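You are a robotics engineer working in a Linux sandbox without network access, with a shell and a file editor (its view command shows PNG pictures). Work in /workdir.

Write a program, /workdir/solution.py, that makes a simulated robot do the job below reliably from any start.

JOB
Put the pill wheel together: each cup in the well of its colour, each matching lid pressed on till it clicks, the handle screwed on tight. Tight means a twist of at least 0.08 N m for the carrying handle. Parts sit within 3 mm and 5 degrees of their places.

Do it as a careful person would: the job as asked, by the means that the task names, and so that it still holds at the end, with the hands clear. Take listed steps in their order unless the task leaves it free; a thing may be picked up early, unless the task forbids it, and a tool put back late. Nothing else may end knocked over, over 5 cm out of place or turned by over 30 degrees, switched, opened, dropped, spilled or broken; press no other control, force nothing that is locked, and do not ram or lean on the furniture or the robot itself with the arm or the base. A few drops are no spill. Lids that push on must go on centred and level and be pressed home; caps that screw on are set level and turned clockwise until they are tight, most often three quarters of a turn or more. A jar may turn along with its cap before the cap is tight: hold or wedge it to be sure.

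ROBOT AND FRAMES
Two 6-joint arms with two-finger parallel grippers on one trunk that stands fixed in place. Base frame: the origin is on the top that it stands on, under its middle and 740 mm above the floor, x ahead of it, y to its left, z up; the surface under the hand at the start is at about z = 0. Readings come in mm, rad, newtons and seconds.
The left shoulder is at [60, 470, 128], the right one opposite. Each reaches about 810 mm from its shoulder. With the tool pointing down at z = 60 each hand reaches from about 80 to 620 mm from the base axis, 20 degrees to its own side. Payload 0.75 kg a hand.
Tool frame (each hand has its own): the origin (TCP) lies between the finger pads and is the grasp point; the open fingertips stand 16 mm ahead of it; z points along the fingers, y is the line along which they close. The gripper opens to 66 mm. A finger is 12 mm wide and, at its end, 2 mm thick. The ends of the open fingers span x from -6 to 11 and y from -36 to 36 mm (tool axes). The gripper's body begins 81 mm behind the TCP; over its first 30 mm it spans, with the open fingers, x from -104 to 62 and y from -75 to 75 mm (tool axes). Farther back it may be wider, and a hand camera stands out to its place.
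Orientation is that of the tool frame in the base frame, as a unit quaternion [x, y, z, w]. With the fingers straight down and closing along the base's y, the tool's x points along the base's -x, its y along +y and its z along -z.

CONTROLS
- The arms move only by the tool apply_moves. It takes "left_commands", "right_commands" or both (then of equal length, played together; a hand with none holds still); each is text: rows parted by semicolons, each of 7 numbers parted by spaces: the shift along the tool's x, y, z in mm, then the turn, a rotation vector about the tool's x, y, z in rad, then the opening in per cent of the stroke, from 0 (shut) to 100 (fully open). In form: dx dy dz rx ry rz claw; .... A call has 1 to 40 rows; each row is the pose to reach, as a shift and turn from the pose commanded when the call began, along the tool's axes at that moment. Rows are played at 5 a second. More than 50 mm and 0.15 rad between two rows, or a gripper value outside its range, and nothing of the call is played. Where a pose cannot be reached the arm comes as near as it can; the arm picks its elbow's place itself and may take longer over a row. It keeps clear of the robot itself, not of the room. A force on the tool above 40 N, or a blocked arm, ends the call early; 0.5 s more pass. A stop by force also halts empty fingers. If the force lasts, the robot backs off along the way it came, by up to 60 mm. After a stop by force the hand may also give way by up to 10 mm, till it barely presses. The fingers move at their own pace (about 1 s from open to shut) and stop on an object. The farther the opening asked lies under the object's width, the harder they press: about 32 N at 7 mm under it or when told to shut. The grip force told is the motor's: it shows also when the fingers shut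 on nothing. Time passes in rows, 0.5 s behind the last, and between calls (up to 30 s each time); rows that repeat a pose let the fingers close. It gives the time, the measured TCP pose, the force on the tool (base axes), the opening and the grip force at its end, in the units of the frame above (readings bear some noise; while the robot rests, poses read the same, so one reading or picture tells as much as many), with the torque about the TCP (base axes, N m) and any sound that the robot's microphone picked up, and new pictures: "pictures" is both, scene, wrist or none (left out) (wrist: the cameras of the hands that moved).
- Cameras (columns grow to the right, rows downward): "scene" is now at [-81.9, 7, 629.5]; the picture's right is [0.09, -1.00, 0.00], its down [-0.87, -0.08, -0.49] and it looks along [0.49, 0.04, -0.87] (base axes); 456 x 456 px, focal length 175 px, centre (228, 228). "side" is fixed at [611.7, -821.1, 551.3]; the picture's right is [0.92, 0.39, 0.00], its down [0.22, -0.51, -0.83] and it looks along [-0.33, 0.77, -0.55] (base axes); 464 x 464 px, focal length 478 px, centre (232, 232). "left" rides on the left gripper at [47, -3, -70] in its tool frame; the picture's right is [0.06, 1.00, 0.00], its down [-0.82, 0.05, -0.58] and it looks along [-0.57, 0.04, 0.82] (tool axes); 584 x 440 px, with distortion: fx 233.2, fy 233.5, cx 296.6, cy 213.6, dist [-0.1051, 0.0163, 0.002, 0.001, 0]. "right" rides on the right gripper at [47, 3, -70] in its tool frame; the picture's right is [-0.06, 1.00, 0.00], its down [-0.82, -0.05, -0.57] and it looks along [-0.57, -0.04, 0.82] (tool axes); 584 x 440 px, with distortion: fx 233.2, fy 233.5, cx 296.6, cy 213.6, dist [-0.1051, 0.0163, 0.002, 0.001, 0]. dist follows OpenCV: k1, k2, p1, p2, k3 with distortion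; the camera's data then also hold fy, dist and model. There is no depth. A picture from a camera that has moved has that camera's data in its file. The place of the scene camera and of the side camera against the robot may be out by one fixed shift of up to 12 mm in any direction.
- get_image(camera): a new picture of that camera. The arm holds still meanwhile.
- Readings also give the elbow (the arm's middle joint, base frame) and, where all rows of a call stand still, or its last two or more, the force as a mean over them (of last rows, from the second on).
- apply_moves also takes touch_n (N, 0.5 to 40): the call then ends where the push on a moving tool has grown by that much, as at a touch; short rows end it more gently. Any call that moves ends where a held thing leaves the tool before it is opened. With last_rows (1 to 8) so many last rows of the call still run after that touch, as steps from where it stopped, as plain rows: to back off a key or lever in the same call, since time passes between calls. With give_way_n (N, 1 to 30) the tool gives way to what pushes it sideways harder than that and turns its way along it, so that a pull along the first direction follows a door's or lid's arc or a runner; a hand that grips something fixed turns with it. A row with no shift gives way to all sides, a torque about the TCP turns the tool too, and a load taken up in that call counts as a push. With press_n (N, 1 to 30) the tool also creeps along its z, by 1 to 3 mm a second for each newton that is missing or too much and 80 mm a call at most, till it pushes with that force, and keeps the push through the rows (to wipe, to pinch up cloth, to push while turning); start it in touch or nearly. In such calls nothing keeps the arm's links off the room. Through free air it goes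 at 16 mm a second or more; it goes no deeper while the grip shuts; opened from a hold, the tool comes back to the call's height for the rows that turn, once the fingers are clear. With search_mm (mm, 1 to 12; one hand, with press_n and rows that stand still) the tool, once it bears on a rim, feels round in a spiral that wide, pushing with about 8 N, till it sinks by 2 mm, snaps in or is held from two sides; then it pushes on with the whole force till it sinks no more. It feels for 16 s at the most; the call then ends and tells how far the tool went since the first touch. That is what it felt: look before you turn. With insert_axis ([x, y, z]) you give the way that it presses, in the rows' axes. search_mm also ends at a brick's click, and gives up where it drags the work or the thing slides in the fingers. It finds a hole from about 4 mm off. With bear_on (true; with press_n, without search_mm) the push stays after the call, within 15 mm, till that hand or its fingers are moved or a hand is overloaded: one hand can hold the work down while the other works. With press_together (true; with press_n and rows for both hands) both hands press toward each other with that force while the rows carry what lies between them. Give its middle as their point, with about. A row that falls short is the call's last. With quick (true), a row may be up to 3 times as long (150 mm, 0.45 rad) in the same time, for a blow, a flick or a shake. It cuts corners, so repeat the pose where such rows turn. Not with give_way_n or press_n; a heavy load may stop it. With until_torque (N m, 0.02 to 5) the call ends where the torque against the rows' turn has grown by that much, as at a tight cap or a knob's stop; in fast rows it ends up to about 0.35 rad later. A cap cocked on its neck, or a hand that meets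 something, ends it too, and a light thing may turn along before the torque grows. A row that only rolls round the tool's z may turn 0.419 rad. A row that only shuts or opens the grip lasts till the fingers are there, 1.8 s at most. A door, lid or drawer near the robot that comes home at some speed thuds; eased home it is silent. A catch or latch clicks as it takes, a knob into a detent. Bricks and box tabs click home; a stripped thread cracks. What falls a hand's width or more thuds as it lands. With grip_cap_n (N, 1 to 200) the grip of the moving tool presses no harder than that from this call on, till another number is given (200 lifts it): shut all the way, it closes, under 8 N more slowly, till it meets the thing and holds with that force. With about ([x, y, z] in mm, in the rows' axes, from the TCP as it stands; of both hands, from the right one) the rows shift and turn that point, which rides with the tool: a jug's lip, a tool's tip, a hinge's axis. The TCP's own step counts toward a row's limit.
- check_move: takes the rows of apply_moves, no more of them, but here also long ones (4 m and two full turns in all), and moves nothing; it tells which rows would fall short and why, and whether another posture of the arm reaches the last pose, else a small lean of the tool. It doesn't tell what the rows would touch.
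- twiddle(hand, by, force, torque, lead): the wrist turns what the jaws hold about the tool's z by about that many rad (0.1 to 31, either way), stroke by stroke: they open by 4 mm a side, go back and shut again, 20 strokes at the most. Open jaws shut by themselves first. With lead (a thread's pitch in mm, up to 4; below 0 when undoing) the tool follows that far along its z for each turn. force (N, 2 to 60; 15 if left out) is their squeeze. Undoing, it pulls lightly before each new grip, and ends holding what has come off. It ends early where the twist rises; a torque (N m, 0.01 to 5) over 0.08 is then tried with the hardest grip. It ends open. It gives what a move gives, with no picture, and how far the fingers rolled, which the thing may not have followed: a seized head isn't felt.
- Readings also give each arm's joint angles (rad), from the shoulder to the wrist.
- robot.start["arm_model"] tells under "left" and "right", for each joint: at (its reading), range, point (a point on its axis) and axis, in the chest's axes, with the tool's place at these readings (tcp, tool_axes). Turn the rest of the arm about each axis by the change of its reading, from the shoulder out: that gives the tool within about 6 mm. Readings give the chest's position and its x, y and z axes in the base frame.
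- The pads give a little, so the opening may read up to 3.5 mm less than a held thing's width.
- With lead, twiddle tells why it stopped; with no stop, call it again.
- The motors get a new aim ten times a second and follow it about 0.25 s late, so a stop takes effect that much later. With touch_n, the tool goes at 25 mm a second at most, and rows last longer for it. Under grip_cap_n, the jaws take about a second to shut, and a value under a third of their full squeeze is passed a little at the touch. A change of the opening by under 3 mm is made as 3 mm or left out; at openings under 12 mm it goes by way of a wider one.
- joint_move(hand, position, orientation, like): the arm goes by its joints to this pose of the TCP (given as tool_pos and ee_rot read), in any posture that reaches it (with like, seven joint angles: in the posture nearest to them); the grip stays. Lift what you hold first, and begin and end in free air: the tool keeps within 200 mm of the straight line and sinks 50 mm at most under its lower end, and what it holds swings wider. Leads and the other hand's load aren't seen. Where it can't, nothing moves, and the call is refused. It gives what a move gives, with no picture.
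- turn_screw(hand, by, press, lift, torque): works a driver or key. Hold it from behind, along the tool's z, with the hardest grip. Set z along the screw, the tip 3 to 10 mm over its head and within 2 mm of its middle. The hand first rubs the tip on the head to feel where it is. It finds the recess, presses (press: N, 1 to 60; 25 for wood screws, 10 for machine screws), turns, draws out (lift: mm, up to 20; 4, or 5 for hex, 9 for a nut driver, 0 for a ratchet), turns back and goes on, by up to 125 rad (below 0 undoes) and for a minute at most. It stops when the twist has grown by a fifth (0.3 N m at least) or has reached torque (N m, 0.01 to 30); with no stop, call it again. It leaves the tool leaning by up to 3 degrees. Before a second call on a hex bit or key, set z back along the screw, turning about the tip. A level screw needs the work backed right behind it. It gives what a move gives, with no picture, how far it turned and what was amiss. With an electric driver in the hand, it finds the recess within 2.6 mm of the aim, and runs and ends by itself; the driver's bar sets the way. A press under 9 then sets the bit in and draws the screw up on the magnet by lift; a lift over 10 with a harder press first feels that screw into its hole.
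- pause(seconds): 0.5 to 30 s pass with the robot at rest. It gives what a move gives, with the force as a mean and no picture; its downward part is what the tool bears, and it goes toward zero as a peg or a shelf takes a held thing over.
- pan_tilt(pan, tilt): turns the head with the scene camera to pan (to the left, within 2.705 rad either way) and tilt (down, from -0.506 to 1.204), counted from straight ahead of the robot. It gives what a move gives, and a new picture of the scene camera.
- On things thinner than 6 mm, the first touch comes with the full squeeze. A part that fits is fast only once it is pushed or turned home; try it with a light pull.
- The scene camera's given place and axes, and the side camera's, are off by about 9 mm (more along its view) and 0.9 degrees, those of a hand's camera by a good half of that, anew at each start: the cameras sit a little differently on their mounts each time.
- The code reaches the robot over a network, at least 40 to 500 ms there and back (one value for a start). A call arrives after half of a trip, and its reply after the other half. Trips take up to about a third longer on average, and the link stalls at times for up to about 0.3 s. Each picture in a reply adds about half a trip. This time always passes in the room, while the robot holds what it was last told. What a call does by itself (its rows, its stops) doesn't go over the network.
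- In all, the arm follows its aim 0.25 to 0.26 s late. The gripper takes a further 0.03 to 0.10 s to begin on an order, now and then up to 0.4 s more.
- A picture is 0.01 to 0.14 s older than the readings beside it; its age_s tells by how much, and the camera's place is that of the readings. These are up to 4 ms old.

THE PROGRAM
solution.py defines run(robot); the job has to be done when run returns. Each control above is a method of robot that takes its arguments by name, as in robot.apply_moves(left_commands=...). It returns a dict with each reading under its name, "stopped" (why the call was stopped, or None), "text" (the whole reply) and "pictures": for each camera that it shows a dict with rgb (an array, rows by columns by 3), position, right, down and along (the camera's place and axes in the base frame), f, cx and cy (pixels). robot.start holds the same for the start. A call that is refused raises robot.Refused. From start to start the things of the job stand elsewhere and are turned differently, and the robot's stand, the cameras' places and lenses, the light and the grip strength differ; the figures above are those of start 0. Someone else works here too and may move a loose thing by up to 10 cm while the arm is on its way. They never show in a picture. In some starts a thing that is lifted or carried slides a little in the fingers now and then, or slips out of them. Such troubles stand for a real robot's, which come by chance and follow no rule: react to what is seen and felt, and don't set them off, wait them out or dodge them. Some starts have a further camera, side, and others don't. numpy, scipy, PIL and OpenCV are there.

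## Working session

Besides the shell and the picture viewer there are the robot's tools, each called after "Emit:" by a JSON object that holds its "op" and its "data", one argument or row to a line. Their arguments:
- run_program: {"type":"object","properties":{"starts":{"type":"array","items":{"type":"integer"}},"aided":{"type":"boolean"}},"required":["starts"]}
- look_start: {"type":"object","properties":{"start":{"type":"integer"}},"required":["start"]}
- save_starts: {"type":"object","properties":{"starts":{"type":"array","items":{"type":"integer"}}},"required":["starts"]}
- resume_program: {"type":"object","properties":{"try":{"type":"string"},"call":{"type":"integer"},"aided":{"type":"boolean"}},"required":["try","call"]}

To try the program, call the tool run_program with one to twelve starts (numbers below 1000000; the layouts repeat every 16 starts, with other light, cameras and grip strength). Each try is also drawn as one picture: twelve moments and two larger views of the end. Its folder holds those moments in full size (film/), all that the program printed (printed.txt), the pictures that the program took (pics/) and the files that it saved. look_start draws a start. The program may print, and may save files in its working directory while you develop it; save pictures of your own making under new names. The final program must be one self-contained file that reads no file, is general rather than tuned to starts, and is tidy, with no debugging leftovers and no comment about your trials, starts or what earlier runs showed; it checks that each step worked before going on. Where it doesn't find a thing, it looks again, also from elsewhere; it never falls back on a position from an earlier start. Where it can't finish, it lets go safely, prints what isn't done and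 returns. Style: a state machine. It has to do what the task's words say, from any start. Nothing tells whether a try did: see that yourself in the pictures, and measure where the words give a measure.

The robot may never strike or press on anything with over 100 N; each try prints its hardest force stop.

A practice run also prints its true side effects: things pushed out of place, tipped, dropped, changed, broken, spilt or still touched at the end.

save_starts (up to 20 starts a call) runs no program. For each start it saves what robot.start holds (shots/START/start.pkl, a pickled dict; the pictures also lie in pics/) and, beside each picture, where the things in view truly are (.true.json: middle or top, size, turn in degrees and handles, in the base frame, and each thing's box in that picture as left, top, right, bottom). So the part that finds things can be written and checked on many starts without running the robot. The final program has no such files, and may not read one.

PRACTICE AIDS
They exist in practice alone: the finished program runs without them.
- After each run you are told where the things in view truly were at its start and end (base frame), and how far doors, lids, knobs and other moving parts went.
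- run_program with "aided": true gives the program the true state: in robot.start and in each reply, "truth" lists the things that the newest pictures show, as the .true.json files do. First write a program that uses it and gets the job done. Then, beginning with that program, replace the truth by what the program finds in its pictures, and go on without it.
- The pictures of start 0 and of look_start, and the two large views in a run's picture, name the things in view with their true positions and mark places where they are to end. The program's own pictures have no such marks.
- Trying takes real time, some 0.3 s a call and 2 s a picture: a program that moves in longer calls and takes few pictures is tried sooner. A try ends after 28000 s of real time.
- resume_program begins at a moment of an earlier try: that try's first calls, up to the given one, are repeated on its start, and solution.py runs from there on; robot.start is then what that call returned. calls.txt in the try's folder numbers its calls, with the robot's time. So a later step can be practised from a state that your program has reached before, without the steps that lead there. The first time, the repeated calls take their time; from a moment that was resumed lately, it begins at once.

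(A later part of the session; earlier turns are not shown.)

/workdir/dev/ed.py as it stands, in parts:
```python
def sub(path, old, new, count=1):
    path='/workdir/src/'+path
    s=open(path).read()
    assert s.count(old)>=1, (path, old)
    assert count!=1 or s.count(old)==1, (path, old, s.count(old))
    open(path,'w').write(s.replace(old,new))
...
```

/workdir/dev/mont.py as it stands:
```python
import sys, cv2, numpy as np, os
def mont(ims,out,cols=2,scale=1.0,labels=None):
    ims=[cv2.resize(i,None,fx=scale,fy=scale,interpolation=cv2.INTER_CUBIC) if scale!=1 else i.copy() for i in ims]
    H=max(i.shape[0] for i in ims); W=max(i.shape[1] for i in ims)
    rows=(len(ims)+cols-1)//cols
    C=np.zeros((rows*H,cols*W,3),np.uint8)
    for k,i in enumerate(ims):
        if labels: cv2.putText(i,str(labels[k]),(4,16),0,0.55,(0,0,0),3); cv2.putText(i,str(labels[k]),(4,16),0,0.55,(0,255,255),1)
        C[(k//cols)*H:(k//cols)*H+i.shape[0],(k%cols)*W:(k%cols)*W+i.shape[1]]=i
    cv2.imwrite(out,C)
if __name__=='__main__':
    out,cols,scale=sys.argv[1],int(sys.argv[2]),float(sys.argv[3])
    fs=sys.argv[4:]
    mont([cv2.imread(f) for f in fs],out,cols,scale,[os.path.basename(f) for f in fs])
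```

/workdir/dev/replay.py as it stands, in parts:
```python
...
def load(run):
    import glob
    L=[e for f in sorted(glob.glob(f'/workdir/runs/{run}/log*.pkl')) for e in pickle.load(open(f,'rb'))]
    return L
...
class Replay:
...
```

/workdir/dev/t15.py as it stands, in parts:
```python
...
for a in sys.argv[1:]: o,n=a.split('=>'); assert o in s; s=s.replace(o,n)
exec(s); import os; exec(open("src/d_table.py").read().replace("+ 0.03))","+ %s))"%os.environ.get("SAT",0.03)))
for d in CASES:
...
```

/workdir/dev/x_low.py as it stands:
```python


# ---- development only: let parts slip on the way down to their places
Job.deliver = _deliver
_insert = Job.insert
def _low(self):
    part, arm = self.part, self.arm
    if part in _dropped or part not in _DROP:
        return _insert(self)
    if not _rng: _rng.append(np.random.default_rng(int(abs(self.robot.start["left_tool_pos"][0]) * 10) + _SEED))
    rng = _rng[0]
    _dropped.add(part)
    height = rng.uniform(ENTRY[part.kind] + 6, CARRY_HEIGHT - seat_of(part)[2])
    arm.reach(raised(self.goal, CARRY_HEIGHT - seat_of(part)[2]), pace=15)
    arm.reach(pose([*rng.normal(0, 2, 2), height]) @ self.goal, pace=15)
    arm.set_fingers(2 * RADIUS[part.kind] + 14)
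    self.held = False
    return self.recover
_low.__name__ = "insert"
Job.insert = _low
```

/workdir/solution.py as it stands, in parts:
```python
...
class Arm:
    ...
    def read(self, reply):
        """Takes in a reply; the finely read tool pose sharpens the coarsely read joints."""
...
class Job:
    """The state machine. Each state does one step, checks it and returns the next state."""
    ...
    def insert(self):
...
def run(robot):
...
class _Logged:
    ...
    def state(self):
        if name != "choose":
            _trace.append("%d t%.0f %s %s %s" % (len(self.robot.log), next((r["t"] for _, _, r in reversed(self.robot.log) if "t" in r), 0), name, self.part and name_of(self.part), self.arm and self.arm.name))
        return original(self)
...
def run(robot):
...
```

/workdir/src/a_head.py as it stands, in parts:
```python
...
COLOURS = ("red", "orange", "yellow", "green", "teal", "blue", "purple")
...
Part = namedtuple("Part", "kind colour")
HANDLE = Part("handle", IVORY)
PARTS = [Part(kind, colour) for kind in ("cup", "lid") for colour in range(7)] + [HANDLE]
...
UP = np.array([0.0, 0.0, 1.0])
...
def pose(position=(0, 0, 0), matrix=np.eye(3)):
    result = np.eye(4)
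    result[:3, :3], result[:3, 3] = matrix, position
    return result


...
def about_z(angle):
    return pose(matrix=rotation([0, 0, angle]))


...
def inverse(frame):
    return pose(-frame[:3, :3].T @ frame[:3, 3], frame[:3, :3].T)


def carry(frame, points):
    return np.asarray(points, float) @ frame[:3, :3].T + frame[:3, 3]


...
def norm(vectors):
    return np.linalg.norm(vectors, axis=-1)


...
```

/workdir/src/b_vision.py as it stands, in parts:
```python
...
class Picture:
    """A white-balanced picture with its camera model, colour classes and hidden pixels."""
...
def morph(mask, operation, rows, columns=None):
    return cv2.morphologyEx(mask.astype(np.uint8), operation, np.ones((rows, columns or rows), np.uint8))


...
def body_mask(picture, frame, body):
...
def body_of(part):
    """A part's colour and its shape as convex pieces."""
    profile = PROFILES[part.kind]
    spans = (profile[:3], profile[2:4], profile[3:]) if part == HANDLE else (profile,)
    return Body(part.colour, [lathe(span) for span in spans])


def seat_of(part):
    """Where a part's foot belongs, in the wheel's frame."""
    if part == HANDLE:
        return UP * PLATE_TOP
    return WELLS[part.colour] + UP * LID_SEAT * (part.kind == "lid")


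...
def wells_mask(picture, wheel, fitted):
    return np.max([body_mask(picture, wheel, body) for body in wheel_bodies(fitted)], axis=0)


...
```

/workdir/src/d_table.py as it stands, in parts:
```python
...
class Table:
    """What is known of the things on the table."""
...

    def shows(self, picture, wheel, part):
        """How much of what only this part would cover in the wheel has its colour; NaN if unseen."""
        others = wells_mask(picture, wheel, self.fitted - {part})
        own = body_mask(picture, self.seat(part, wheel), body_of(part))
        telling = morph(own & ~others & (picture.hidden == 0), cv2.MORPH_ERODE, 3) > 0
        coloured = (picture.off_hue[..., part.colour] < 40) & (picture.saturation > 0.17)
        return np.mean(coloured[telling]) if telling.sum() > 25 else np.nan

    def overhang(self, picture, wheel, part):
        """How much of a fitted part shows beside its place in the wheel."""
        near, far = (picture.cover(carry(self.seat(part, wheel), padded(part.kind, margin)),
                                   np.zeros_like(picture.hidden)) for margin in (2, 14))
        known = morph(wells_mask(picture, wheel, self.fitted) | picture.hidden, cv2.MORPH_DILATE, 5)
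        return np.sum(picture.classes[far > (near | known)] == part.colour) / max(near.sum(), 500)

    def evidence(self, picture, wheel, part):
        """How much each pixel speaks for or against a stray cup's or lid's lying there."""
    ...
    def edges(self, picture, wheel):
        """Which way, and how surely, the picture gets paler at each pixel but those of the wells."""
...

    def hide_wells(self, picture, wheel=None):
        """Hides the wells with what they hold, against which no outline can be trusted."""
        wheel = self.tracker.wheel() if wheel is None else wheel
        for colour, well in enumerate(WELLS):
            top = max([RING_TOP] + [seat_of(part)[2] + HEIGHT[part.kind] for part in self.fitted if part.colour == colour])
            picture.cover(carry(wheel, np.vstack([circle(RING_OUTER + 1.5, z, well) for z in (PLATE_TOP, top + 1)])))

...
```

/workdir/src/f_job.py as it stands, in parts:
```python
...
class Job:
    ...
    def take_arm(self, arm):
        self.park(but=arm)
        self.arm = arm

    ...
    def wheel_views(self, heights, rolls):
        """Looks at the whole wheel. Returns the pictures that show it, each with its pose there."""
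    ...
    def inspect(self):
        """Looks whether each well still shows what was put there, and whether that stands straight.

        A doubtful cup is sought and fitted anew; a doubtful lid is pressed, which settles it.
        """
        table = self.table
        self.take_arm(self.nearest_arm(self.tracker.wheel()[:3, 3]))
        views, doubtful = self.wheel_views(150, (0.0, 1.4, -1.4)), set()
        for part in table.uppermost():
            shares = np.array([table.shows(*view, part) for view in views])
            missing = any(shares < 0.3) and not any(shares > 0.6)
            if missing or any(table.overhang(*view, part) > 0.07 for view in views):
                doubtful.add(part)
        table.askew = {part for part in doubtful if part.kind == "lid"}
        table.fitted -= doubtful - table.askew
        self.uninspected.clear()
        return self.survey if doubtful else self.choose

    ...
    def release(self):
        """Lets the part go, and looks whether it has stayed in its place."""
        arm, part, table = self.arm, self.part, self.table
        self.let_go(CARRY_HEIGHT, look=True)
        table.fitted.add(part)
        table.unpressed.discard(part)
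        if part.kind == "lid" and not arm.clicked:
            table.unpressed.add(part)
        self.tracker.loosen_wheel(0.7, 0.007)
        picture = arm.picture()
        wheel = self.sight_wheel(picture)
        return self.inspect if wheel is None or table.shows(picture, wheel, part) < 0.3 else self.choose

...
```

```bash
cd /workdir && sed -n 318,336p src/f_job.py; for s in 71 72 73 74; do echo == $s; cat runs/038_start$s/printed.txt | cut -c1-140 | head -70; done; cat dev/show.py; cat dev/logger.py; cat dev/replay.py; df -h . | tail -1
```

```text
        return self.survey if doubtful else self.choose

    def search_wheel(self):
        """Looks from several sides whether a missing part has fallen onto the wheel."""
        part, table, views = self.part, self.table, []
        for arm in self.arms:
            self.take_arm(arm)
            for picture, wheel in self.wheel_views(130, (1.3, -1.3)):
                signs = table.edges(picture, wheel) if part == HANDLE else table.evidence(picture, wheel, part)
                views.append((picture, signs))
                picture.frame = inverse(wheel) @ picture.frame
        find = find_stray_handle if part == HANDLE else find_stray
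        frame = find(views, part) if len(views) > 1 else None
        if frame is None:
            return self.search_table
        table.note_stray(part, frame)
        return self.approach

    def search_table(self):
== 71
33 red cup stray z 29 tilt 1 true 0 err [ 7. -2. -0.]
91 orange cup stray z 36 tilt 60 true 59 err [ 6. -1.  2.]
151 yellow cup stray z 36 tilt 26 true 27 err [ 5. -0.  2.]
209 green cup stray z 30 tilt 5 true 0 err [4. 0. 1.]
267 teal cup stray z 33 tilt 17 true 18 err [5. 1. 0.]
326 blue cup stray z 34 tilt 25 true 26 err [ 5.  1. -0.]
387 purple cup stray z 34 tilt 28 true 30 err [ 6.  1. -1.]
450 red lid no stray
486 orange lid no stray
530 yellow lid stray z 16 tilt 9 true 166 err [ 3. -1.  5.]
786 orange cup no stray
806 orange cup no stray
826 orange cup no stray
846 orange cup no stray
956 green lid stray z 14 tilt 20 true 162 err [5. 0. 2.]
1101 teal lid stray z 47 tilt 9 true 0 err [ 5.  1. -1.]
Interrupted in deliver: stopped in row 15 (left hand): the held thing left the tool; the commanded pose is now the measured one
1347 blue lid stray z 17 tilt 5 true 180 err [5. 1. 1.]
1472 purple lid stray z 30 tilt 94 true 90 err [4. 0. 0.]
Interrupted in lift: the fingers have lost the part
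1497 purple cup no stray
1517 purple cup no stray
1537 purple cup no stray
1557 purple cup no stray
1704 handle no stray
1734 handle no stray
1764 handle no stray
Not done: red cup, orange cup, purple cup, red lid, orange lid, purple lid, handle
calls 1783 cpu 646 {'prepare': 1, 'calibrate': 1, 'survey': 63, 'approach': 94, 'check_ends': 69, 'grasp': 71, 'lift': 56, 'deliver': 33, 'i
== 72
33 red cup stray z 31 tilt 3 true 0 err [-1. -4.  2.]
101 orange cup stray z 31 tilt 5 true 0 err [-0. -4.  2.]
160 yellow cup stray z 30 tilt 2 true 0 err [-0. -3.  1.]
220 green cup stray z 34 tilt 59 true 62 err [-1. -2.  1.]
285 teal cup stray z 33 tilt 72 true 70 err [-1. -2. -1.]
348 blue cup stray z 28 tilt 1 true 0 err [ 0. -1. -1.]
406 purple cup stray z 29 tilt 1 true 0 err [ 0. -2. -0.]
495 red lid stray z 13 tilt 13 true 163 err [ 1. -1.  1.]
527 red lid stray z 21 tilt 81 true 90 err [-0.  0. -0.]
620 orange lid stray z 10 tilt 69 true 0 err [  7. -27. -38.]
637 orange lid stray z 10 tilt 95 true 0 err [ -1. -20. -38.]
655 orange lid stray z 12 tilt 79 true 0 err [ -4. -21. -36.]
711 yellow lid stray z 13 tilt 17 true 180 err [-7. -5.  6.]
734 green lid stray z 48 tilt 5 true 0 err [-2. -3. -0.]
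761 orange cup stray z 44 tilt 47 true 0 err [ 3.  0. 15.]
778 orange cup stray z 43 tilt 47 true 0 err [ 3.  2. 14.]
794 orange cup stray z 45 tilt 47 true 0 err [ 2.  0. 16.]
810 orange cup stray z 42 tilt 47 true 0 err [ 5.  1. 13.]
827 orange cup stray z 43 tilt 47 true 0 err [ 4.  1. 14.]
844 orange cup stray z 47 tilt 45 true 0 err [ 2. -1. 18.]
861 orange cup stray z 45 tilt 19 true 0 err [-4. -7. 16.]
878 orange cup stray z 43 tilt 15 true 0 err [-3. -6. 14.]
895 orange cup stray z 42 tilt 14 true 0 err [-3. -5. 13.]
912 orange cup stray z 46 tilt 13 true 0 err [-5. -9. 17.]
929 orange cup stray z 42 tilt 8 true 0 err [-3. -5. 13.]
Not done: orange cup, yellow cup, orange lid, yellow lid, handle
calls 1221 cpu 433 {'prepare': 1, 'calibrate': 1, 'survey': 43, 'approach': 84, 'check_ends': 59, 'grasp': 59, 'lift': 41, 'deliver': 26, 'i
== 73
33 red cup stray z 32 tilt 16 true 17 err [ 7.  3. -1.]
91 orange cup stray z 32 tilt 12 true 0 err [8. 1. 3.]
150 yellow cup stray z 36 tilt 63 true 60 err [5. 0. 2.]
214 green cup stray z 29 tilt 2 true 0 err [ 5.  3. -0.]
272 teal cup stray z 36 tilt 41 true 44 err [4. 3. 1.]
331 blue cup stray z 34 tilt 24 true 27 err [ 6.  2. -0.]
392 purple cup stray z 28 tilt 2 true 0 err [ 5.  1. -1.]
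459 red lid stray z 18 tilt 17 true 164 err [ 4. -1.  6.]
589 orange lid no stray
623 yellow lid stray z 51 tilt 5 true 0 err [5. 1. 3.]
649 orange cup stray z 48 tilt 22 true 0 err [10. -1. 19.]
665 orange cup no stray
685 orange cup no stray
697 orange cup no stray
709 orange cup no stray
729 orange cup no stray
801 green lid stray z 48 tilt 4 true 0 err [6. 2. 0.]
880 teal lid no stray
914 blue lid no stray
948 purple lid stray z 49 tilt 22 true 0 err [6. 2. 1.]
972 teal cup stray z 45 tilt 3 true 0 err [ 1.  4. 16.]
987 teal cup stray z 45 tilt 3 true 0 err [ 1.  3. 16.]
1002 teal cup stray z 45 tilt 2 true 0 err [ 1.  4. 16.]
1018 teal cup stray z 44 tilt 3 true 0 err [ 2.  4. 15.]
1034 teal cup stray z 45 tilt 4 true 0 err [ 2.  3. 16.]
1050 teal cup no stray
1070 blue cup stray z 44 tilt 5 true 0 err [ 5.  6. 15.]
1085 blue cup stray z 42 tilt 44 true 0 err [10.  1. 13.]
1100 blue cup stray z 35 tilt 21 true 0 err [7. 1. 6.]
1118 blue cup stray z 45 tilt 3 true 0 err [ 4.  5. 16.]
1133 blue cup stray z 40 tilt 51 true 0 err [10.  0. 11.]
1148 blue cup stray z 43 tilt 5 true 0 err [ 5.  5. 14.]
1180 blue cup stray z 28 tilt 3 true 0 err [ 5.  2. -1.]
1226 teal cup stray z 45 tilt 1 true 0 err [ 2.  5. 16.]
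1241 teal cup stray z 45 tilt 2 true 0 err [ 2.  5. 16.]
1256 teal cup stray z 45 tilt 1 true 0 err [ 2.  5. 16.]
1272 teal cup stray z 49 tilt 10 true 11 err [-1.  6. 17.]
1395 handle no stray
Not done: orange cup, teal cup, orange lid, teal lid
calls 1491 cpu 555 {'prepare': 1, 'calibrate': 1, 'survey': 48, 'approach': 88, 'check_ends': 60, 'grasp': 62, 'lift': 47, 'deliver': 29, 'i
== 74
33 red cup stray z 33 tilt 18 true 19 err [-2. -2.  0.]
97 orange cup stray z 36 tilt 58 true 58 err [-1. -2.  2.]
157 yellow cup stray z 30 tilt 2 true 0 err [-2. -2.  1.]
217 green cup stray z 34 tilt 19 true 19 err [-2. -2.  1.]
279 teal cup stray z 35 tilt 26 true 27 err [-1. -1.  1.]
335 blue cup stray z 33 tilt 20 true 19 err [-2. -2.  0.]
394 purple cup stray z 33 tilt 69 true 112 err [-2. -1. -0.]
601 orange lid no stray
638 yellow lid stray z 51 tilt 3 true 0 err [-2. -2.  3.]
672 orange cup stray z 49 tilt 24 true 0 err [ 5. -3. 20.]
688 orange cup stray z 48 tilt 25 true 0 err [ 4. -4. 19.]
704 orange cup stray z 49 tilt 25 true 0 err [ 5. -4. 20.]
720 orange cup stray z 47 tilt 25 true 0 err [ 4. -3. 18.]
736 orange cup stray z 49 tilt 25 true 0 err [ 5. -4. 20.]
752 orange cup stray z 48 tilt 24 true 0 err [ 4. -4. 19.]
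768 orange cup stray z 48 tilt 24 true 0 err [ 4. -4. 19.]
784 orange cup no stray
855 green lid no stray
889 teal lid stray z 49 tilt 1 true 0 err [-2. -1.  1.]
915 green cup stray z 45 tilt 2 true 0 err [-6. -2. 16.]
931 green cup stray z 45 tilt 2 true 0 err [-5. -2. 16.]
946 green cup no stray
966 green cup no stray
986 green cup stray z 44 tilt 6 true 0 err [-4. -2. 15.]
1001 green cup stray z 44 tilt 3 true 0 err [-6. -4. 15.]
1018 green cup no stray
1090 blue lid stray z 48 tilt 10 true 0 err [-1. -1. -0.]
1163 purple lid stray z 47 tilt 177 true 0 err [-1. -2. -1.]
1261 handle no stray
1290 handle stray z 28 tilt 89 true 92 err [-5.  0.  2.]
1305 handle stray z 28 tilt 89 true 92 err [-6.  0.  2.]
1320 handle no stray
1349 handle stray z 28 tilt 86 true 92 err [-5. -0.  2.]
1364 handle stray z 30 tilt 84 true 92 err [-5.  1.  4.]
Not done: orange cup, green cup, orange lid, green lid, handle
calls 1378 cpu 507 {'prepare': 1, 'calibrate': 1, 'survey': 48, 'approach': 85, 'check_ends': 55, 'grasp': 63, 'lift': 46, 'deliver': 27, 'i
"""show.py RUN out cols scale call... : the first pictures from these calls on (RUN:call for other runs; centre crop if scale>1)"""
import sys; sys.path.insert(0,'dev')
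from replay import *
from mont import mont
LL={}; ims=[];lab=[]; z=float(sys.argv[4])
for a in sys.argv[5:]:
    r,c=a.split(':') if ':' in a else (sys.argv[1],a); c=int(c)
    if r not in LL: LL[r]=load(r)
    L=LL[r]
    while not L[c][2].get('pictures'): c+=1
    for k,v in (full(L[c][2]).get('pictures') or {}).items():
        im=v['rgb'][...,::-1].copy()
        if z>1 and k!='scene':
            h,w=int(180/z),int(240/z); cy=int(np.clip(150,h,440-h)); im=im[cy-h:cy+h,292-w:292+w]
        ims.append(np.ascontiguousarray(im)); lab.append(f'{c} {k}')
mont(ims,sys.argv[2],int(sys.argv[3]),z,lab)


# ---- development only
import pickle as _pickle, traceback as _traceback, time as _time
class _Logged:
    def __init__(self, robot):
        self._robot, self.start, self.Refused, self.log = robot, robot.start, robot.Refused, []
        self.log.append(("start", {}, robot.start))
    def __getattr__(self, name):
        method = getattr(self._robot, name)
        def call(**kw):
            try:
                reply = method(**kw)
            except self._robot.Refused as e:
                self.log.append((name, kw, {"refused": str(e)})); raise
            slim = dict(reply)
            if reply.get("pictures"):
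                slim["pictures"] = {k: {**v, "rgb": cv2.imencode(".png", v["rgb"])[1]} for k, v in reply["pictures"].items()}
            self.log.append((name, kw, slim))
            return reply
        return call
_trace = []
_STATES = "prepare calibrate survey choose search approach grasp lift back_off set_down put_aside deliver insert press release screw tighten next_stroke regrip recover finish inspect carry_to_spot start_thread leave_handle back_out search_wheel search_table check_ends postpone work_free".split()
def _wrap(name):
    original = getattr(Job, name)
    def state(self):
        if name != "choose":
            _trace.append("%d t%.0f %s %s %s" % (len(self.robot.log), next((r["t"] for _, _, r in reversed(self.robot.log) if "t" in r), 0), name, self.part and name_of(self.part), self.arm and self.arm.name))
        return original(self)
    state.__name__ = name
    setattr(Job, name, state)
for _name in _STATES:
    if hasattr(Job, _name): _wrap(_name)
_run = run
def run(robot):
    logged = _Logged(robot)
    t0 = _time.process_time()
    try:
        _run(logged)
    except Exception:
        print(_traceback.format_exc())
    finally:
        for k in range(0, len(logged.log), 80): _pickle.dump(logged.log[k:k + 80], open("log%03d.pkl" % (k // 80), "wb"))
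        open("trace.txt", "w").write("\n".join(_trace) + "\n")
        print("calls", len(logged.log), "cpu %.0f" % (_time.process_time() - t0), dict(Counter(s.split()[2] for s in _trace)))
import pickle, cv2, numpy as np
class End(BaseException): pass
class Refused(Exception): pass
def load(run):
    import glob
    L=[e for f in sorted(glob.glob(f'/workdir/runs/{run}/log*.pkl')) for e in pickle.load(open(f,'rb'))]
    return L
def full(r):
    r=dict(r)
    if r.get('pictures'):
        r['pictures']={k:({**v,'rgb':cv2.imdecode(v['rgb'],1)} if v['rgb'].ndim<3 else v) for k,v in r['pictures'].items()}
    return r
class Replay:
    Refused=Refused
    def __init__(s,run,stop=None):
        s.L=load(run); s.start=s.L[0][2]; s.i=0; s.stop=stop
    def __getattr__(s,name):
        def call(**kw):
            s.i+=1
            if s.i>=len(s.L) or (s.stop and s.i>s.stop): raise End('end')
            n,k,r=s.L[s.i]
            if n!=name: raise End(f'diverged at {s.i}: {name} vs {n}')
            if 'refused' in r: raise Refused(r['refused'])
            return full(r)
        return call
/dev/vda        252G  6.8G   75G   9% /
```

```bash
cd /workdir && cat dev/grabh.py; cat dev/diag.py; ls dev; ls -la dev/*.pkl | head -30; cat dev/lib.py
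```

```text
"""grabh.py RUN : replay, and save the views of each search for the handle on the wheel"""
import sys; sys.path.insert(0,'dev')
from replay import *
run_=sys.argv[1]
src=open(f'runs/{run_}/solution.py').read().split('# ---- development only\n')[0]
exec(src)
R=Replay(run_,int(sys.argv[2])); OUT=[]; R.log=[]; V=[]
_v=Job.sight_wheel
def vw(j,p):
    w=_v(j,p)
    if w is not None:
        tr=j.arm.reply.get('truth') or []
        V.append(dict(data=(j.arm.reply.get('pictures') or {}).get(j.arm.name),frame=inverse(w)@p.frame,hidden=p.hidden.copy(),truth=[t for t in tr if t['name'] in('carrying handle','pill wheel','pill cup lid')],call=R.i))
    return w
Job.sight_wheel=vw
def mk(n):
    o=getattr(Job,n)
    def sw(j):
        V.clear(); st=o(j); t=j.table
        if (j.part==HANDLE and n=='search_wheel') or j.part is None:
            h=[x for v in V for x in v['truth'] if x['name']=='carrying handle']
            key=h[0]['centre'] if h else None
            if not any(d['key']==key and d['state_name']==n for d in OUT):
                OUT.append(dict(run=run_,call=R.i,key=key,state_name=n,views=list(V),fitted=[tuple(p) for p in t.fitted],sheets=t.sheets,state=j.tracker.state.copy()))
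        return st
    sw.__name__=n; setattr(Job,n,sw)
mk('search_wheel')
import io,contextlib
try:
    with contextlib.redirect_stdout(io.StringIO()): run(R)
except BaseException as e: print(repr(e))
pickle.dump(OUT,open(f'/workdir/dev/handles_{run_}.pkl','wb')); print(run_,[(d['call'],d['key'],len(d['views'])) for d in OUT])
"""diag.py RUN first last : replay and print what the program believed against the truth"""
import sys; sys.path.insert(0,'dev')
from replay import *
run_=sys.argv[1]; first=int(sys.argv[2]); last=int(sys.argv[3])
src=open(f'runs/{run_}/solution.py').read().split('# ---- development only\n')[0]
exec(src)
np.set_printoptions(precision=1,suppress=True,linewidth=200,floatmode='fixed')
R=Replay(run_,last); J=[None]; R.log=[]
def out(s):
    if R.i>=first: sys.stderr.write(s+'\n')
_i=Job.__init__
def init(self,r): J[0]=self; _i(self,r)
Job.__init__=init
NAME={'cup':'pill cup','lid':'pill cup lid','handle':'carrying handle'}
def truth(reply,part,near):
    ts=[t for t in reply.get('truth') or [] if t['name']==(NAME[part.kind] if part else 'pill wheel')]
    return min(ts,key=lambda t:norm(np.array(t['centre'])-near)) if ts else None
_p=Arm.play
def play(self,commands,*a,**k):
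    r=_p(self,commands,*a,**k); j=J[0]
    s='%3d %s n%2d tool %s F %s op %.1f'%(R.i,self.name[0],len(commands),self.tool()[:3,3],self.force,self.opening)
    if j.held and j.goal is not None:
        f=self.tool()@j.grip
        s+=' off %s tilt %s'%(j.off_goal(),np.degrees(f[:2,2]))
        t=truth(self.reply,j.part,middle_of(j.part,f)); w=truth(self.reply,None,np.zeros(3))
        if t and w:
            W=pose([*w['centre'][:2],0])@about_z(np.radians(w['yaw']-90))
            s+=' TRUE mid-seat %s est-true %s'%(np.array(t['centre'])-carry(W,seat_of(j.part)+UP*HEIGHT[j.part.kind]/2),middle_of(j.part,f)-t['centre'])+' tt %s W %s %s'%(t['tilt'],w['centre'][:2],w['yaw'])
    if self.reply.get('heard'): s+=' heard %s'%self.reply['heard']
    out(s+' '+(r or '')); return r
Arm.play=play
_f=fit_outline
def fit_outline(picture,guess,prior,bodies,reaches,ground=None):
    f=_f(picture,guess,prior,bodies,reaches,ground); st=step_of(inverse(guess)@f.frame)
    out('       fit %s r%d sup %.2f n %d step %s %s'%('wheel' if len(bodies)>1 else 'part',reaches[0],f.support,f.count,st[:3],np.degrees(st[3:])))
    return f
for n in "prepare calibrate survey search approach grasp lift back_off set_down put_aside deliver insert press release screw tighten next_stroke regrip recover finish inspect tamp carry_to_spot start_thread leave_handle back_out search_wheel search_table check_ends postpone work_free".split():
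    if hasattr(Job,n):
        def mk(n,o):
            def st(self): out('== %s %s'%(n,self.part and name_of(self.part))); return o(self)
            st.__name__=n; return st
        setattr(Job,n,mk(n,getattr(Job,n)))
if __name__=='__main__':
    try: run(R)
    except BaseException as e: print(repr(e))
a.png
an1.py
an2.py
an3.py
an4.py
an5.py
an6.py
an7.py
an8.py
b.png
build.sh
c.png
c1.py
cal.pkl
d.sh
data.py
diag.py
e1.py
e2.py
e3.py
e4.py
e5.py
ed.py
ends.py
ends2.py
ends_028_start51.pkl
ends_028_start52.pkl
fing.py
grab.py
grabh.py
grabn.py
grabs.py
h1.py
handles_033_start68.pkl
handles_033_start69.pkl
handles_033_start70.pkl
handles_033_start79.pkl
handles_036_start70.pkl
handles_037_start79.pkl
held.py
hue.py
kin.py
lag1.py
lag2.py
lag3.py
lagdata.py
lib.py
logger.py
m_left_0.png
m_left_1.png
m_left_2.png
m_left_3.png
m_right_0.png
m_right_1.png
m_right_2.png
m_right_3.png
m_scene_0.png
m_scene_1.png
m_scene_2.png
m_scene_3.png
m_side_0.png
m_side_1.png
m_side_2.png
m_side_3.png
mont.py
moves.py
nohandle_029_start51.pkl
nohandle_029_start52.pkl
nohandle_029_start53.pkl
nohandle_029_start54.pkl
r1.py
replay.py
scr.py
show.py
slides.py
strays_029_start51.pkl
strays_029_start52.pkl
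strays_029_start53.pkl
strays_029_start54.pkl
t1.py
t10.py
t11.py
t12.py
t13.py
t14.py
t15.py
t16.py
t2.py
t3.py
t4.py
t5.py
t6.py
t7.py
t8.py
t9.py
tr.sh
vis0.py
wheelcal.py
x_all.py
x_begin.py
x_check.py
x_drop.py
x_flip.py
x_handle.py
x_low.py
xs.pkl
-rw-r--r-- 1 agent agent  5687722 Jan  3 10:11 dev/cal.pkl
-rw-r--r-- 1 agent agent 20282307 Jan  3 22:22 dev/ends_028_start51.pkl
-rw-r--r-- 1 agent agent 16141464 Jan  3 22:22 dev/ends_028_start52.pkl
-rw-r--r-- 1 agent agent  6180429 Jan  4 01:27 dev/handles_033_start68.pkl
-rw-r--r-- 1 agent agent  7210330 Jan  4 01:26 dev/handles_033_start69.pkl
-rw-r--r-- 1 agent agent  6180429 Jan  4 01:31 dev/handles_033_start70.pkl
-rw-r--r-- 1 agent agent  6180461 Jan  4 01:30 dev/handles_033_start79.pkl
-rw-r--r-- 1 agent agent 32961155 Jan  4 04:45 dev/handles_036_start70.pkl
-rw-r--r-- 1 agent agent 12360292 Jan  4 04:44 dev/handles_037_start79.pkl
-rw-r--r-- 1 agent agent 24720341 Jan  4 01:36 dev/nohandle_029_start51.pkl
-rw-r--r-- 1 agent agent 16480449 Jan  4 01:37 dev/nohandle_029_start52.pkl
-rw-r--r-- 1 agent agent 16480333 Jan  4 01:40 dev/nohandle_029_start53.pkl
-rw-r--r-- 1 agent agent 16480259 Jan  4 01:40 dev/nohandle_029_start54.pkl
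-rw-r--r-- 1 agent agent    23634 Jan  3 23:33 dev/strays_029_start51.pkl
-rw-r--r-- 1 agent agent    12614 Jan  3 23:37 dev/strays_029_start52.pkl
-rw-r--r-- 1 agent agent    17535 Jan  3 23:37 dev/strays_029_start53.pkl
-rw-r--r-- 1 agent agent    19984 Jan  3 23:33 dev/strays_029_start54.pkl
-rw-r--r-- 1 agent agent      846 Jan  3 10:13 dev/xs.pkl
import pickle,glob,sys,numpy as np,cv2
for f in ('a_head','b_vision','c_arm','d_table','e_plan','f_job'): exec(open(f'/workdir/src/{f}.py').read())
np.set_printoptions(precision=1,suppress=True,linewidth=200)
def pics(run): return pickle.load(open(f'/workdir/runs/{run}/pics.pkl','rb'))
def P(d):
    p=Picture(d['data'],d['frame'])
    if d['frame'] is not None: p.hide_fingers(d['tool'],d['opening'])
    return p
def thing(d,name): return [t for t in d['truth'] if t['name']==name]
SURVEYS=[f'014_start{s}' for s in range(8)]+[f'015_start{s}' for s in range(8,16)]
def tile(ims,cols,out):
    h=max(i.shape[0] for i in ims); w=max(i.shape[1] for i in ims); rows=-(-len(ims)//cols)
    M=np.zeros((rows*h,cols*w,3),np.uint8)
    for k,i in enumerate(ims): M[k//cols*h:k//cols*h+i.shape[0],k%cols*w:k%cols*w+i.shape[1]]=i
    cv2.imwrite(out,M[...,::-1])
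def crop(img,c,half,z):
    return cv2.warpAffine(img,np.float32([[z,0,z*(half-c[0])],[0,z,z*(half-c[1])]]),(int(2*half*z),)*2,flags=cv2.INTER_CUBIC)
```

```bash
cd /workdir && cat > dev/grabw.py <<'EOF'
"""grabw.py RUN : replay, and save the views of each search_wheel (lids, handle) and inspect"""
import sys; sys.path.insert(0,'dev')
from replay import *
run_=sys.argv[1]
src=open(f'runs/{run_}/solution.py').read().split('# ---- development only\n')[0]
exec(src)
R=Replay(run_); OUT=[]; R.log=[]; V=[]
_v=Job.sight_wheel
def vw(j,p):
    w=_v(j,p)
    if w is not None:
        tr=j.arm.reply.get('truth') or []
        d=dict((j.arm.reply.get('pictures') or {}).get(j.arm.name) or {})
        if d:
            d['rgb']=cv2.imencode('.png',d['rgb'])[1]
            V.append(dict(data=d,frame=p.frame.copy(),wheel=w.copy(),hidden=cv2.imencode('.png',p.hidden)[1],truth=tr,call=R.i))
    return w
Job.sight_wheel=vw
def mk(n):
    o=getattr(Job,n)
    def sw(j):
        t=j.table; before=dict(fitted=[tuple(p) for p in t.fitted],loose={tuple(k):v.copy() for k,v in t.loose.items()},part=j.part and tuple(j.part))
        V.clear(); st=o(j)
        OUT.append(dict(run=run_,call=R.i,state_name=n,views=list(V),sheets=t.sheets,state=j.tracker.state.copy(),**before))
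        return st
    sw.__name__=n; setattr(Job,n,sw)
mk('search_wheel'); mk('inspect')
import io,contextlib
try:
    with contextlib.redirect_stdout(io.StringIO()): run(R)
except BaseException as e: print(repr(e))
pickle.dump(OUT,open(f'/workdir/dev/views_{run_}.pkl','wb')); print(run_,len(OUT))
EOF
(for s in 71 73; do python3 dev/grabw.py 038_start$s; done > /tmp/g1.txt 2>&1 &) ; (for s in 72 74; do python3 dev/grabw.py 038_start$s; done > /tmp/g2.txt 2>&1 &) ; python3 dev/show.py 038_start71 dev/a.png 3 1.3 446 448 449 482 484 485
```

```text
(no output)
```

View /workdir/dev/a.png

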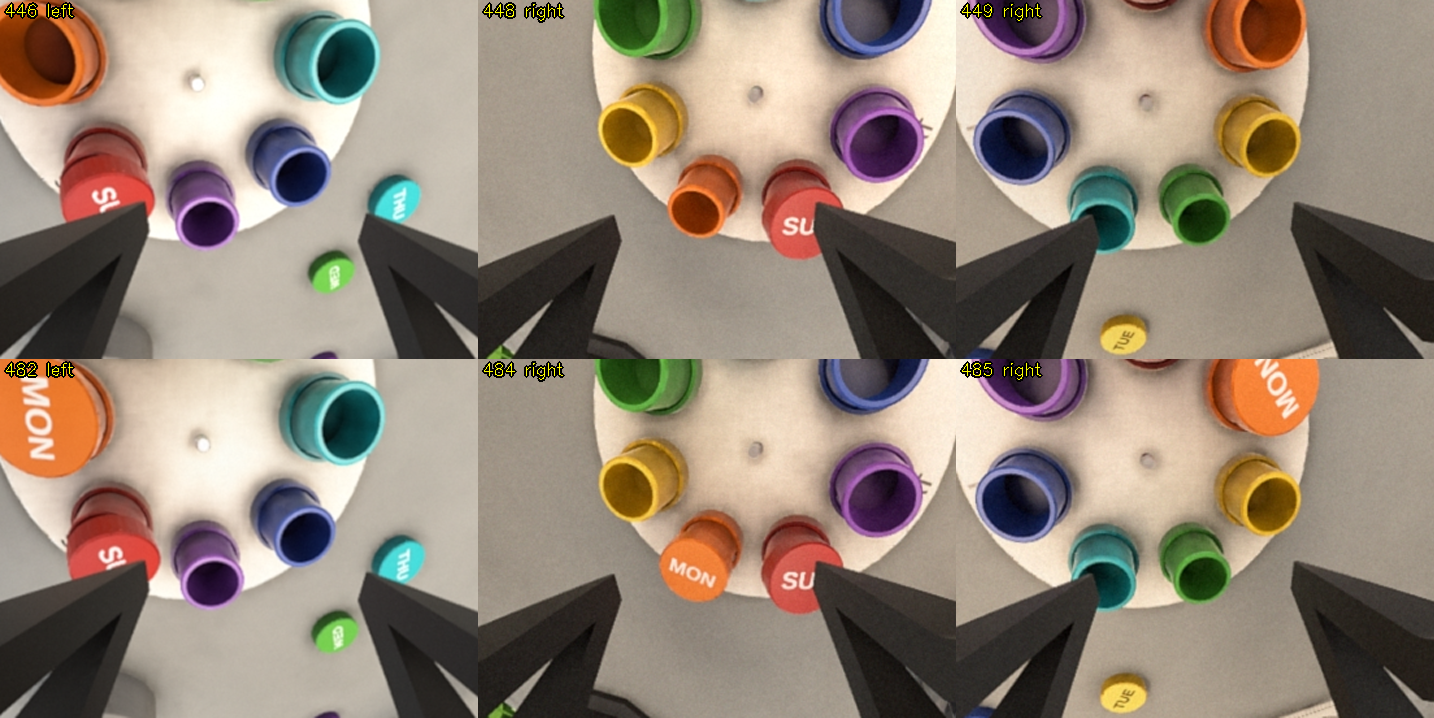

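```bash
cd /workdir && sleep 560; cat /tmp/g1.txt /tmp/g2.txt
```

```text
038_start72 47
```

```bash
cd /workdir && cat > dev/t17.py <<'EOF'
"""stats of shows / overhang for lids that are not (yet) counted as fitted"""
import sys; sys.path.insert(0,'dev')
from lib import *
class T:
    def __init__(s,w): s.w=w
    def wheel(s): return s.w
def views_of(d):
    out=[]
    for v in d['views']:
        p=Picture({**v['data'],'rgb':cv2.imdecode(v['data']['rgb'],1)},v['frame']); p.hidden=cv2.imdecode(v['hidden'],0)
        out.append((p,v['wheel']))
    return out
def true_lid(d,colour):
    best=None
    for v in d['views']:
        w=[t for t in v['truth'] if t['name']=='pill wheel']
        if not w: continue
        W=pose([*w[0]['centre'][:2],0])@about_z(np.radians(w[0]['yaw']-90))
        seat=carry(W,seat_of(Part('lid',colour))+UP*6.5)
        for t in v['truth']:
            if t['name']=='pill cup lid':
                e=np.array(t['centre'])-seat
                if norm(e)<25: best=(e,t['tilt'])
    return best
if __name__=='__main__':
  for f in sys.argv[1:]:
    seen=set()
    for d in pickle.load(open(f,'rb')):
        if not d['views']: continue
        t=Table(T(d['views'][0]['wheel'])); t.fitted={Part(*p) for p in d['fitted']}
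        views=None
        for c in range(7):
            lid=Part('lid',c)
            if Part('cup',c) not in t.fitted or lid in t.fitted: continue
            tl=true_lid(d,c); key=(c,tl is None,d['state_name'])
            if key in seen: continue
            seen.add(key); views=views or views_of(d)
            sh=[t.shows(*v,lid) for v in views]; t.fitted.add(lid); oh=[t.overhang(*v,lid) for v in views]; t.fitted.remove(lid)
            print(f[-6:-4],d['call'],d['state_name'][:4],COLOURS[c],'ON ' if tl else 'off',' '.join('%.2f'%s for s in sh),'|',' '.join('%.2f'%s for s in oh),tl or '')
EOF
python3 dev/t17.py dev/views_038_start72.pkl; sleep 400; cat /tmp/g1.txt /tmp/g2.txt
```

```text
72 100 sear red off 0.00 nan 0.00 0.00 | 0.00 0.00 0.00 0.00 
72 119 insp red off nan 0.01 0.00 | 0.00 0.00 0.00 
72 159 sear orange off 0.00 nan 0.00 0.04 | 0.00 0.00 0.00 0.00 
72 179 insp orange off 0.03 0.01 nan | 0.00 0.00 0.00 
72 219 sear yellow off 0.01 0.00 0.07 0.04 | 0.00 0.00 0.00 0.00 
72 239 insp yellow off 0.01 0.02 0.00 | 0.00 0.00 0.00 
72 284 sear green off 0.00 0.00 0.03 0.00 | 0.00 0.00 0.00 0.00 
72 305 insp green off 0.00 0.00 0.00 | 0.00 0.00 0.00 
72 347 sear teal off 0.00 0.00 0.00 0.00 | 0.00 0.00 0.00 0.00 
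72 366 insp teal off 0.00 0.00 0.00 | 0.00 0.00 0.00 
72 405 sear blue off nan 0.00 0.00 0.00 | 0.00 0.00 0.00 0.00 
72 424 insp blue off 0.00 nan 0.00 | 0.00 0.00 0.00 
72 447 insp purple off nan 0.00 0.00 | 0.00 0.00 0.00 
72 494 sear purple off 0.00 0.00 0.00 0.00 | 0.00 0.00 0.00 0.00 
72 619 sear orange ON  1.00 nan 1.00 1.00 | 0.00 0.00 0.00 0.00 (array([0.1, 1. , 1.5]), 0)
72 733 sear green ON  0.98 1.00 1.00 1.00 | 0.00 0.00 0.00 0.00 (array([0.3, 0.7, 1.5]), 0)
72 753 insp orange ON  1.00 1.00 nan | 0.00 0.00 0.00 (array([1.2, 0.5, 1.5]), 0)
038_start71 55
038_start72 47
038_start74 50
```

```bash
cd /workdir && sleep 300; cat /tmp/g1.txt; python3 dev/t17.py dev/views_038_start7[134].pkl | grep -v "off \(\(0.0.\|nan\) \)*|"
```

```text
038_start71 55
038_start73 57
71 449 sear red ON  nan 0.34 0.60 nan | 0.00 0.01 0.00 0.00 (array([-0.4, -5.7,  4.5]), 23)
71 485 sear orange ON  1.00 1.00 1.00 1.00 | 0.00 0.00 0.00 0.00 (array([ 0.5, -0. ,  1.5]), 0)
71 1100 sear teal ON  1.00 nan 1.00 | 0.00 0.00 0.00 (array([-1.3, -0.4,  1.5]), 0)
73 588 sear orange ON  0.95 0.78 0.88 1.00 | 0.04 0.05 0.02 0.03 (array([2. , 3.1, 4.5]), 20)
73 622 sear yellow ON  1.00 nan 1.00 1.00 | 0.00 0.00 0.00 0.00 (array([0.4, 0.4, 1.5]), 0)
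73 641 insp orange ON  1.00 1.00 1.00 | 0.00 0.00 0.00 (array([0. , 0.1, 1.5]), 0)
73 800 sear green ON  1.00 nan 1.00 1.00 | 0.00 0.00 0.00 0.00 (array([ 0. , -0.7,  1.5]), 0)
73 879 sear teal ON  1.00 1.00 nan 1.00 | 0.00 0.00 0.00 0.00 (array([ 0. , -0.4,  1.5]), 0)
73 913 sear blue ON  1.00 1.00 1.00 1.00 | 0.00 0.00 0.00 0.00 (array([-0.8,  0.1,  1.5]), 0)
73 947 sear purple ON  1.00 0.99 1.00 | 0.00 0.00 0.00 (array([ 0.2, -0.7,  1.5]), 0)
73 964 insp teal ON  1.00 nan 1.00 | 0.00 0.00 0.00 (array([ 0. , -0.4,  1.5]), 0)
73 964 insp blue ON  1.00 1.00 1.00 | 0.00 0.00 0.00 (array([-0.8,  0.1,  1.5]), 0)
74 600 sear orange ON  1.00 1.00 1.00 1.00 | 0.00 0.00 0.00 0.00 (array([0.6, 0.2, 1.5]), 0)
74 637 sear yellow ON  1.00 nan 1.00 1.00 | 0.00 0.00 0.00 0.00 (array([ 0.5, -0.7,  1.5]), 0)
74 658 insp orange ON  1.00 1.00 1.00 | 0.00 0.00 0.00 (array([0.6, 0.2, 1.5]), 0)
74 854 sear green ON  1.00 nan 1.00 1.00 | 0.00 0.00 0.00 0.00 (array([ 0.1, -1.1,  1.5]), 0)
74 888 sear teal ON  1.00 1.00 nan 1.00 | 0.00 0.00 0.00 0.00 (array([ 0.1, -1.4,  1.5]), 0)
74 907 insp green ON  1.00 1.00 1.00 | 0.00 0.00 0.00 (array([ 0.1, -1.1,  1.5]), 0)
74 1089 sear blue ON  0.99 1.00 1.00 | 0.00 0.00 0.00 (array([-1.6, -1.2,  1.5]), 0)
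74 1162 sear purple ON  1.00 1.00 1.00 1.00 | 0.00 0.00 0.00 0.00 (array([-1.1,  0.4,  1.5]), 0)
```

```bash
cd /workdir && cat dev/ed.py && python3 - <<'EOF'
import sys; sys.path.insert(0,'dev')
from ed import *
sub('src/f_job.py','''        part, table, views = self.part, self.table, []
        for arm in self.arms:
            self.take_arm(arm)
            for picture, wheel in self.wheel_views(130, (1.3, -1.3)):
                signs = table.edges(picture, wheel) if part == HANDLE else table.evidence(picture, wheel, part)
                views.append((picture, signs))
                picture.frame = inverse(wheel) @ picture.frame
        find = find_stray_handle if part == HANDLE else find_stray
        frame = find(views, part) if len(views) > 1 else None
        if frame is None:
''','''        part, table, views = self.part, self.table, []
        for arm in self.arms:
            self.take_arm(arm)
            views += self.wheel_views(130, (1.3, -1.3))
        on_its_cup = min(table.shares(views, part), default=0) if part.kind == "lid" else 0
        if on_its_cup > 0.9 and not self.presses[part]:
            table.fitted.add(part)
            table.unpressed.add(part)
            return self.choose
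        frame = pose(seat_of(part) + 4 * UP) if on_its_cup > 0.3 else table.stray_in(views, part)
        if frame is None:
''')
sub('src/f_job.py','''            shares = np.array([table.shows(*view, part) for view in views])
''','''            shares = table.shares(views, part)
''')
sub('src/f_job.py','''wheel is None or table.shows(picture, wheel, part) < 0.3 else''','''wheel is None or any(table.shares([(picture, wheel)], part) < 0.3) else''')
sub('src/d_table.py','''    def shows(self, picture, wheel, part):
        """How much of what only this part would cover in the wheel has its colour; NaN if unseen."""
        others = wells_mask(picture, wheel, self.fitted - {part})
        own = body_mask(picture, self.seat(part, wheel), body_of(part))
        telling = morph(own & ~others & (picture.hidden == 0), cv2.MORPH_ERODE, 3) > 0
        coloured = (picture.off_hue[..., part.colour] < 40) & (picture.saturation > 0.17)
        return np.mean(coloured[telling]) if telling.sum() > 25 else np.nan
''','''    def shares(self, views, part):
        """How much of what only this part would cover has its colour, in each view that shows that."""
        shares = []
        for picture, wheel in views:
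            others = wells_mask(picture, wheel, self.fitted - {part})
            own = body_mask(picture, self.seat(part, wheel), body_of(part))
            telling = morph(own & ~others & (picture.hidden == 0), cv2.MORPH_ERODE, 3) > 0
            if telling.sum() > 25:
                coloured = (picture.off_hue[..., part.colour] < 40) & (picture.saturation > 0.17)
                shares.append(coloured[telling].mean())
        return np.array(shares)
''')
sub('src/d_table.py','''    def hide_wells(self''','''    def stray_in(self, views, part):
        """The pose in the wheel's frame of a part that these views show lying on it, or None."""
        clues = []
        for picture, wheel in views:
            signs = self.edges(picture, wheel) if part == HANDLE else self.evidence(picture, wheel, part)
            clues.append((picture, signs))
            picture.frame = inverse(wheel) @ picture.frame
        find = find_stray_handle if part == HANDLE else find_stray
        return find(clues, part) if len(clues) > 1 else None

    def hide_wells(self''')
EOF
grep -n "shows(" src/*.py; cat > dev/x_lids.py <<'EOF'


_DROP, _SEED = {part for part in PARTS if part.kind != "cup"}, 2
EOF
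dev/build.sh dev/x_drop.py dev/x_low.py dev/x_lids.py; dev/tr.sh 038_start74 1240 1378; python3 dev/show.py 038_start74 dev/a.png 3 1 1257 1259 1289 1292 1295 1297 038_start71:1700 038_start71:1702 038_start71:1703
```

```text
def sub(path, old, new, count=1):
    path='/workdir/src/'+path
    s=open(path).read()
    assert s.count(old)>=1, (path, old)
    assert count!=1 or s.count(old)==1, (path, old, s.count(old))
    open(path,'w').write(s.replace(old,new))
def between(path, first, last, new):
    path='/workdir/src/'+path
    s=open(path).read(); a=s.index(first); b=s.index(last,a)
    open(path,'w').write(s[:a]+new+s[b:])
src/d_table.py:78:    def shows(self, picture, wheel, part):
src/f_job.py:311:            shares = np.array([table.shows(*view, part) for view in views])
src/f_job.py:539:        return self.inspect if wheel is None or table.shows(picture, wheel, part) < 0.3 else self.choose
2167 solution.py

[hanr] 1240 approach. 1241 grasp. 1245 lift. 1246 deliver. 1248 insert. 1251 recover. 1251 back_off. 1253 survey. 1256 search_wh. 1261 search_ta. 1274 postpone. 1274 survey. 1276 approach. 1277 grasp. 1281 back_off. 1283 survey. 1285 search_wh. 1290 approach. 1291 grasp. 1296 back_off. 1298 survey. 1300 search_wh. 1305 approach. 1306 grasp. 1311 back_off. 1313 survey. 1315 search_wh. 1320 search_ta. 1333 postpone. 1333 survey. 1335 approach. 1336 grasp. 1340 back_off. 1342 survey. 1344 search_wh. 1349 approach. 1350 grasp. 1355 back_off. 1357 survey. 1359 search_wh. 1364 approach. 1365 grasp. 1370 back_off. 1372 survey. 
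[Nonr] 1374 inspect. 1377 finish. Traceback (most recent call last):
  File "<stdin>", line 3, in <module>
  File "/workdir/dev/ed.py", line 3, in sub
    s=open(path).read()
      ~~~~^^^^^^
FileNotFoundError: [Errno 2] No such file or directory: '/workdir/src/src/f_job.py'
```

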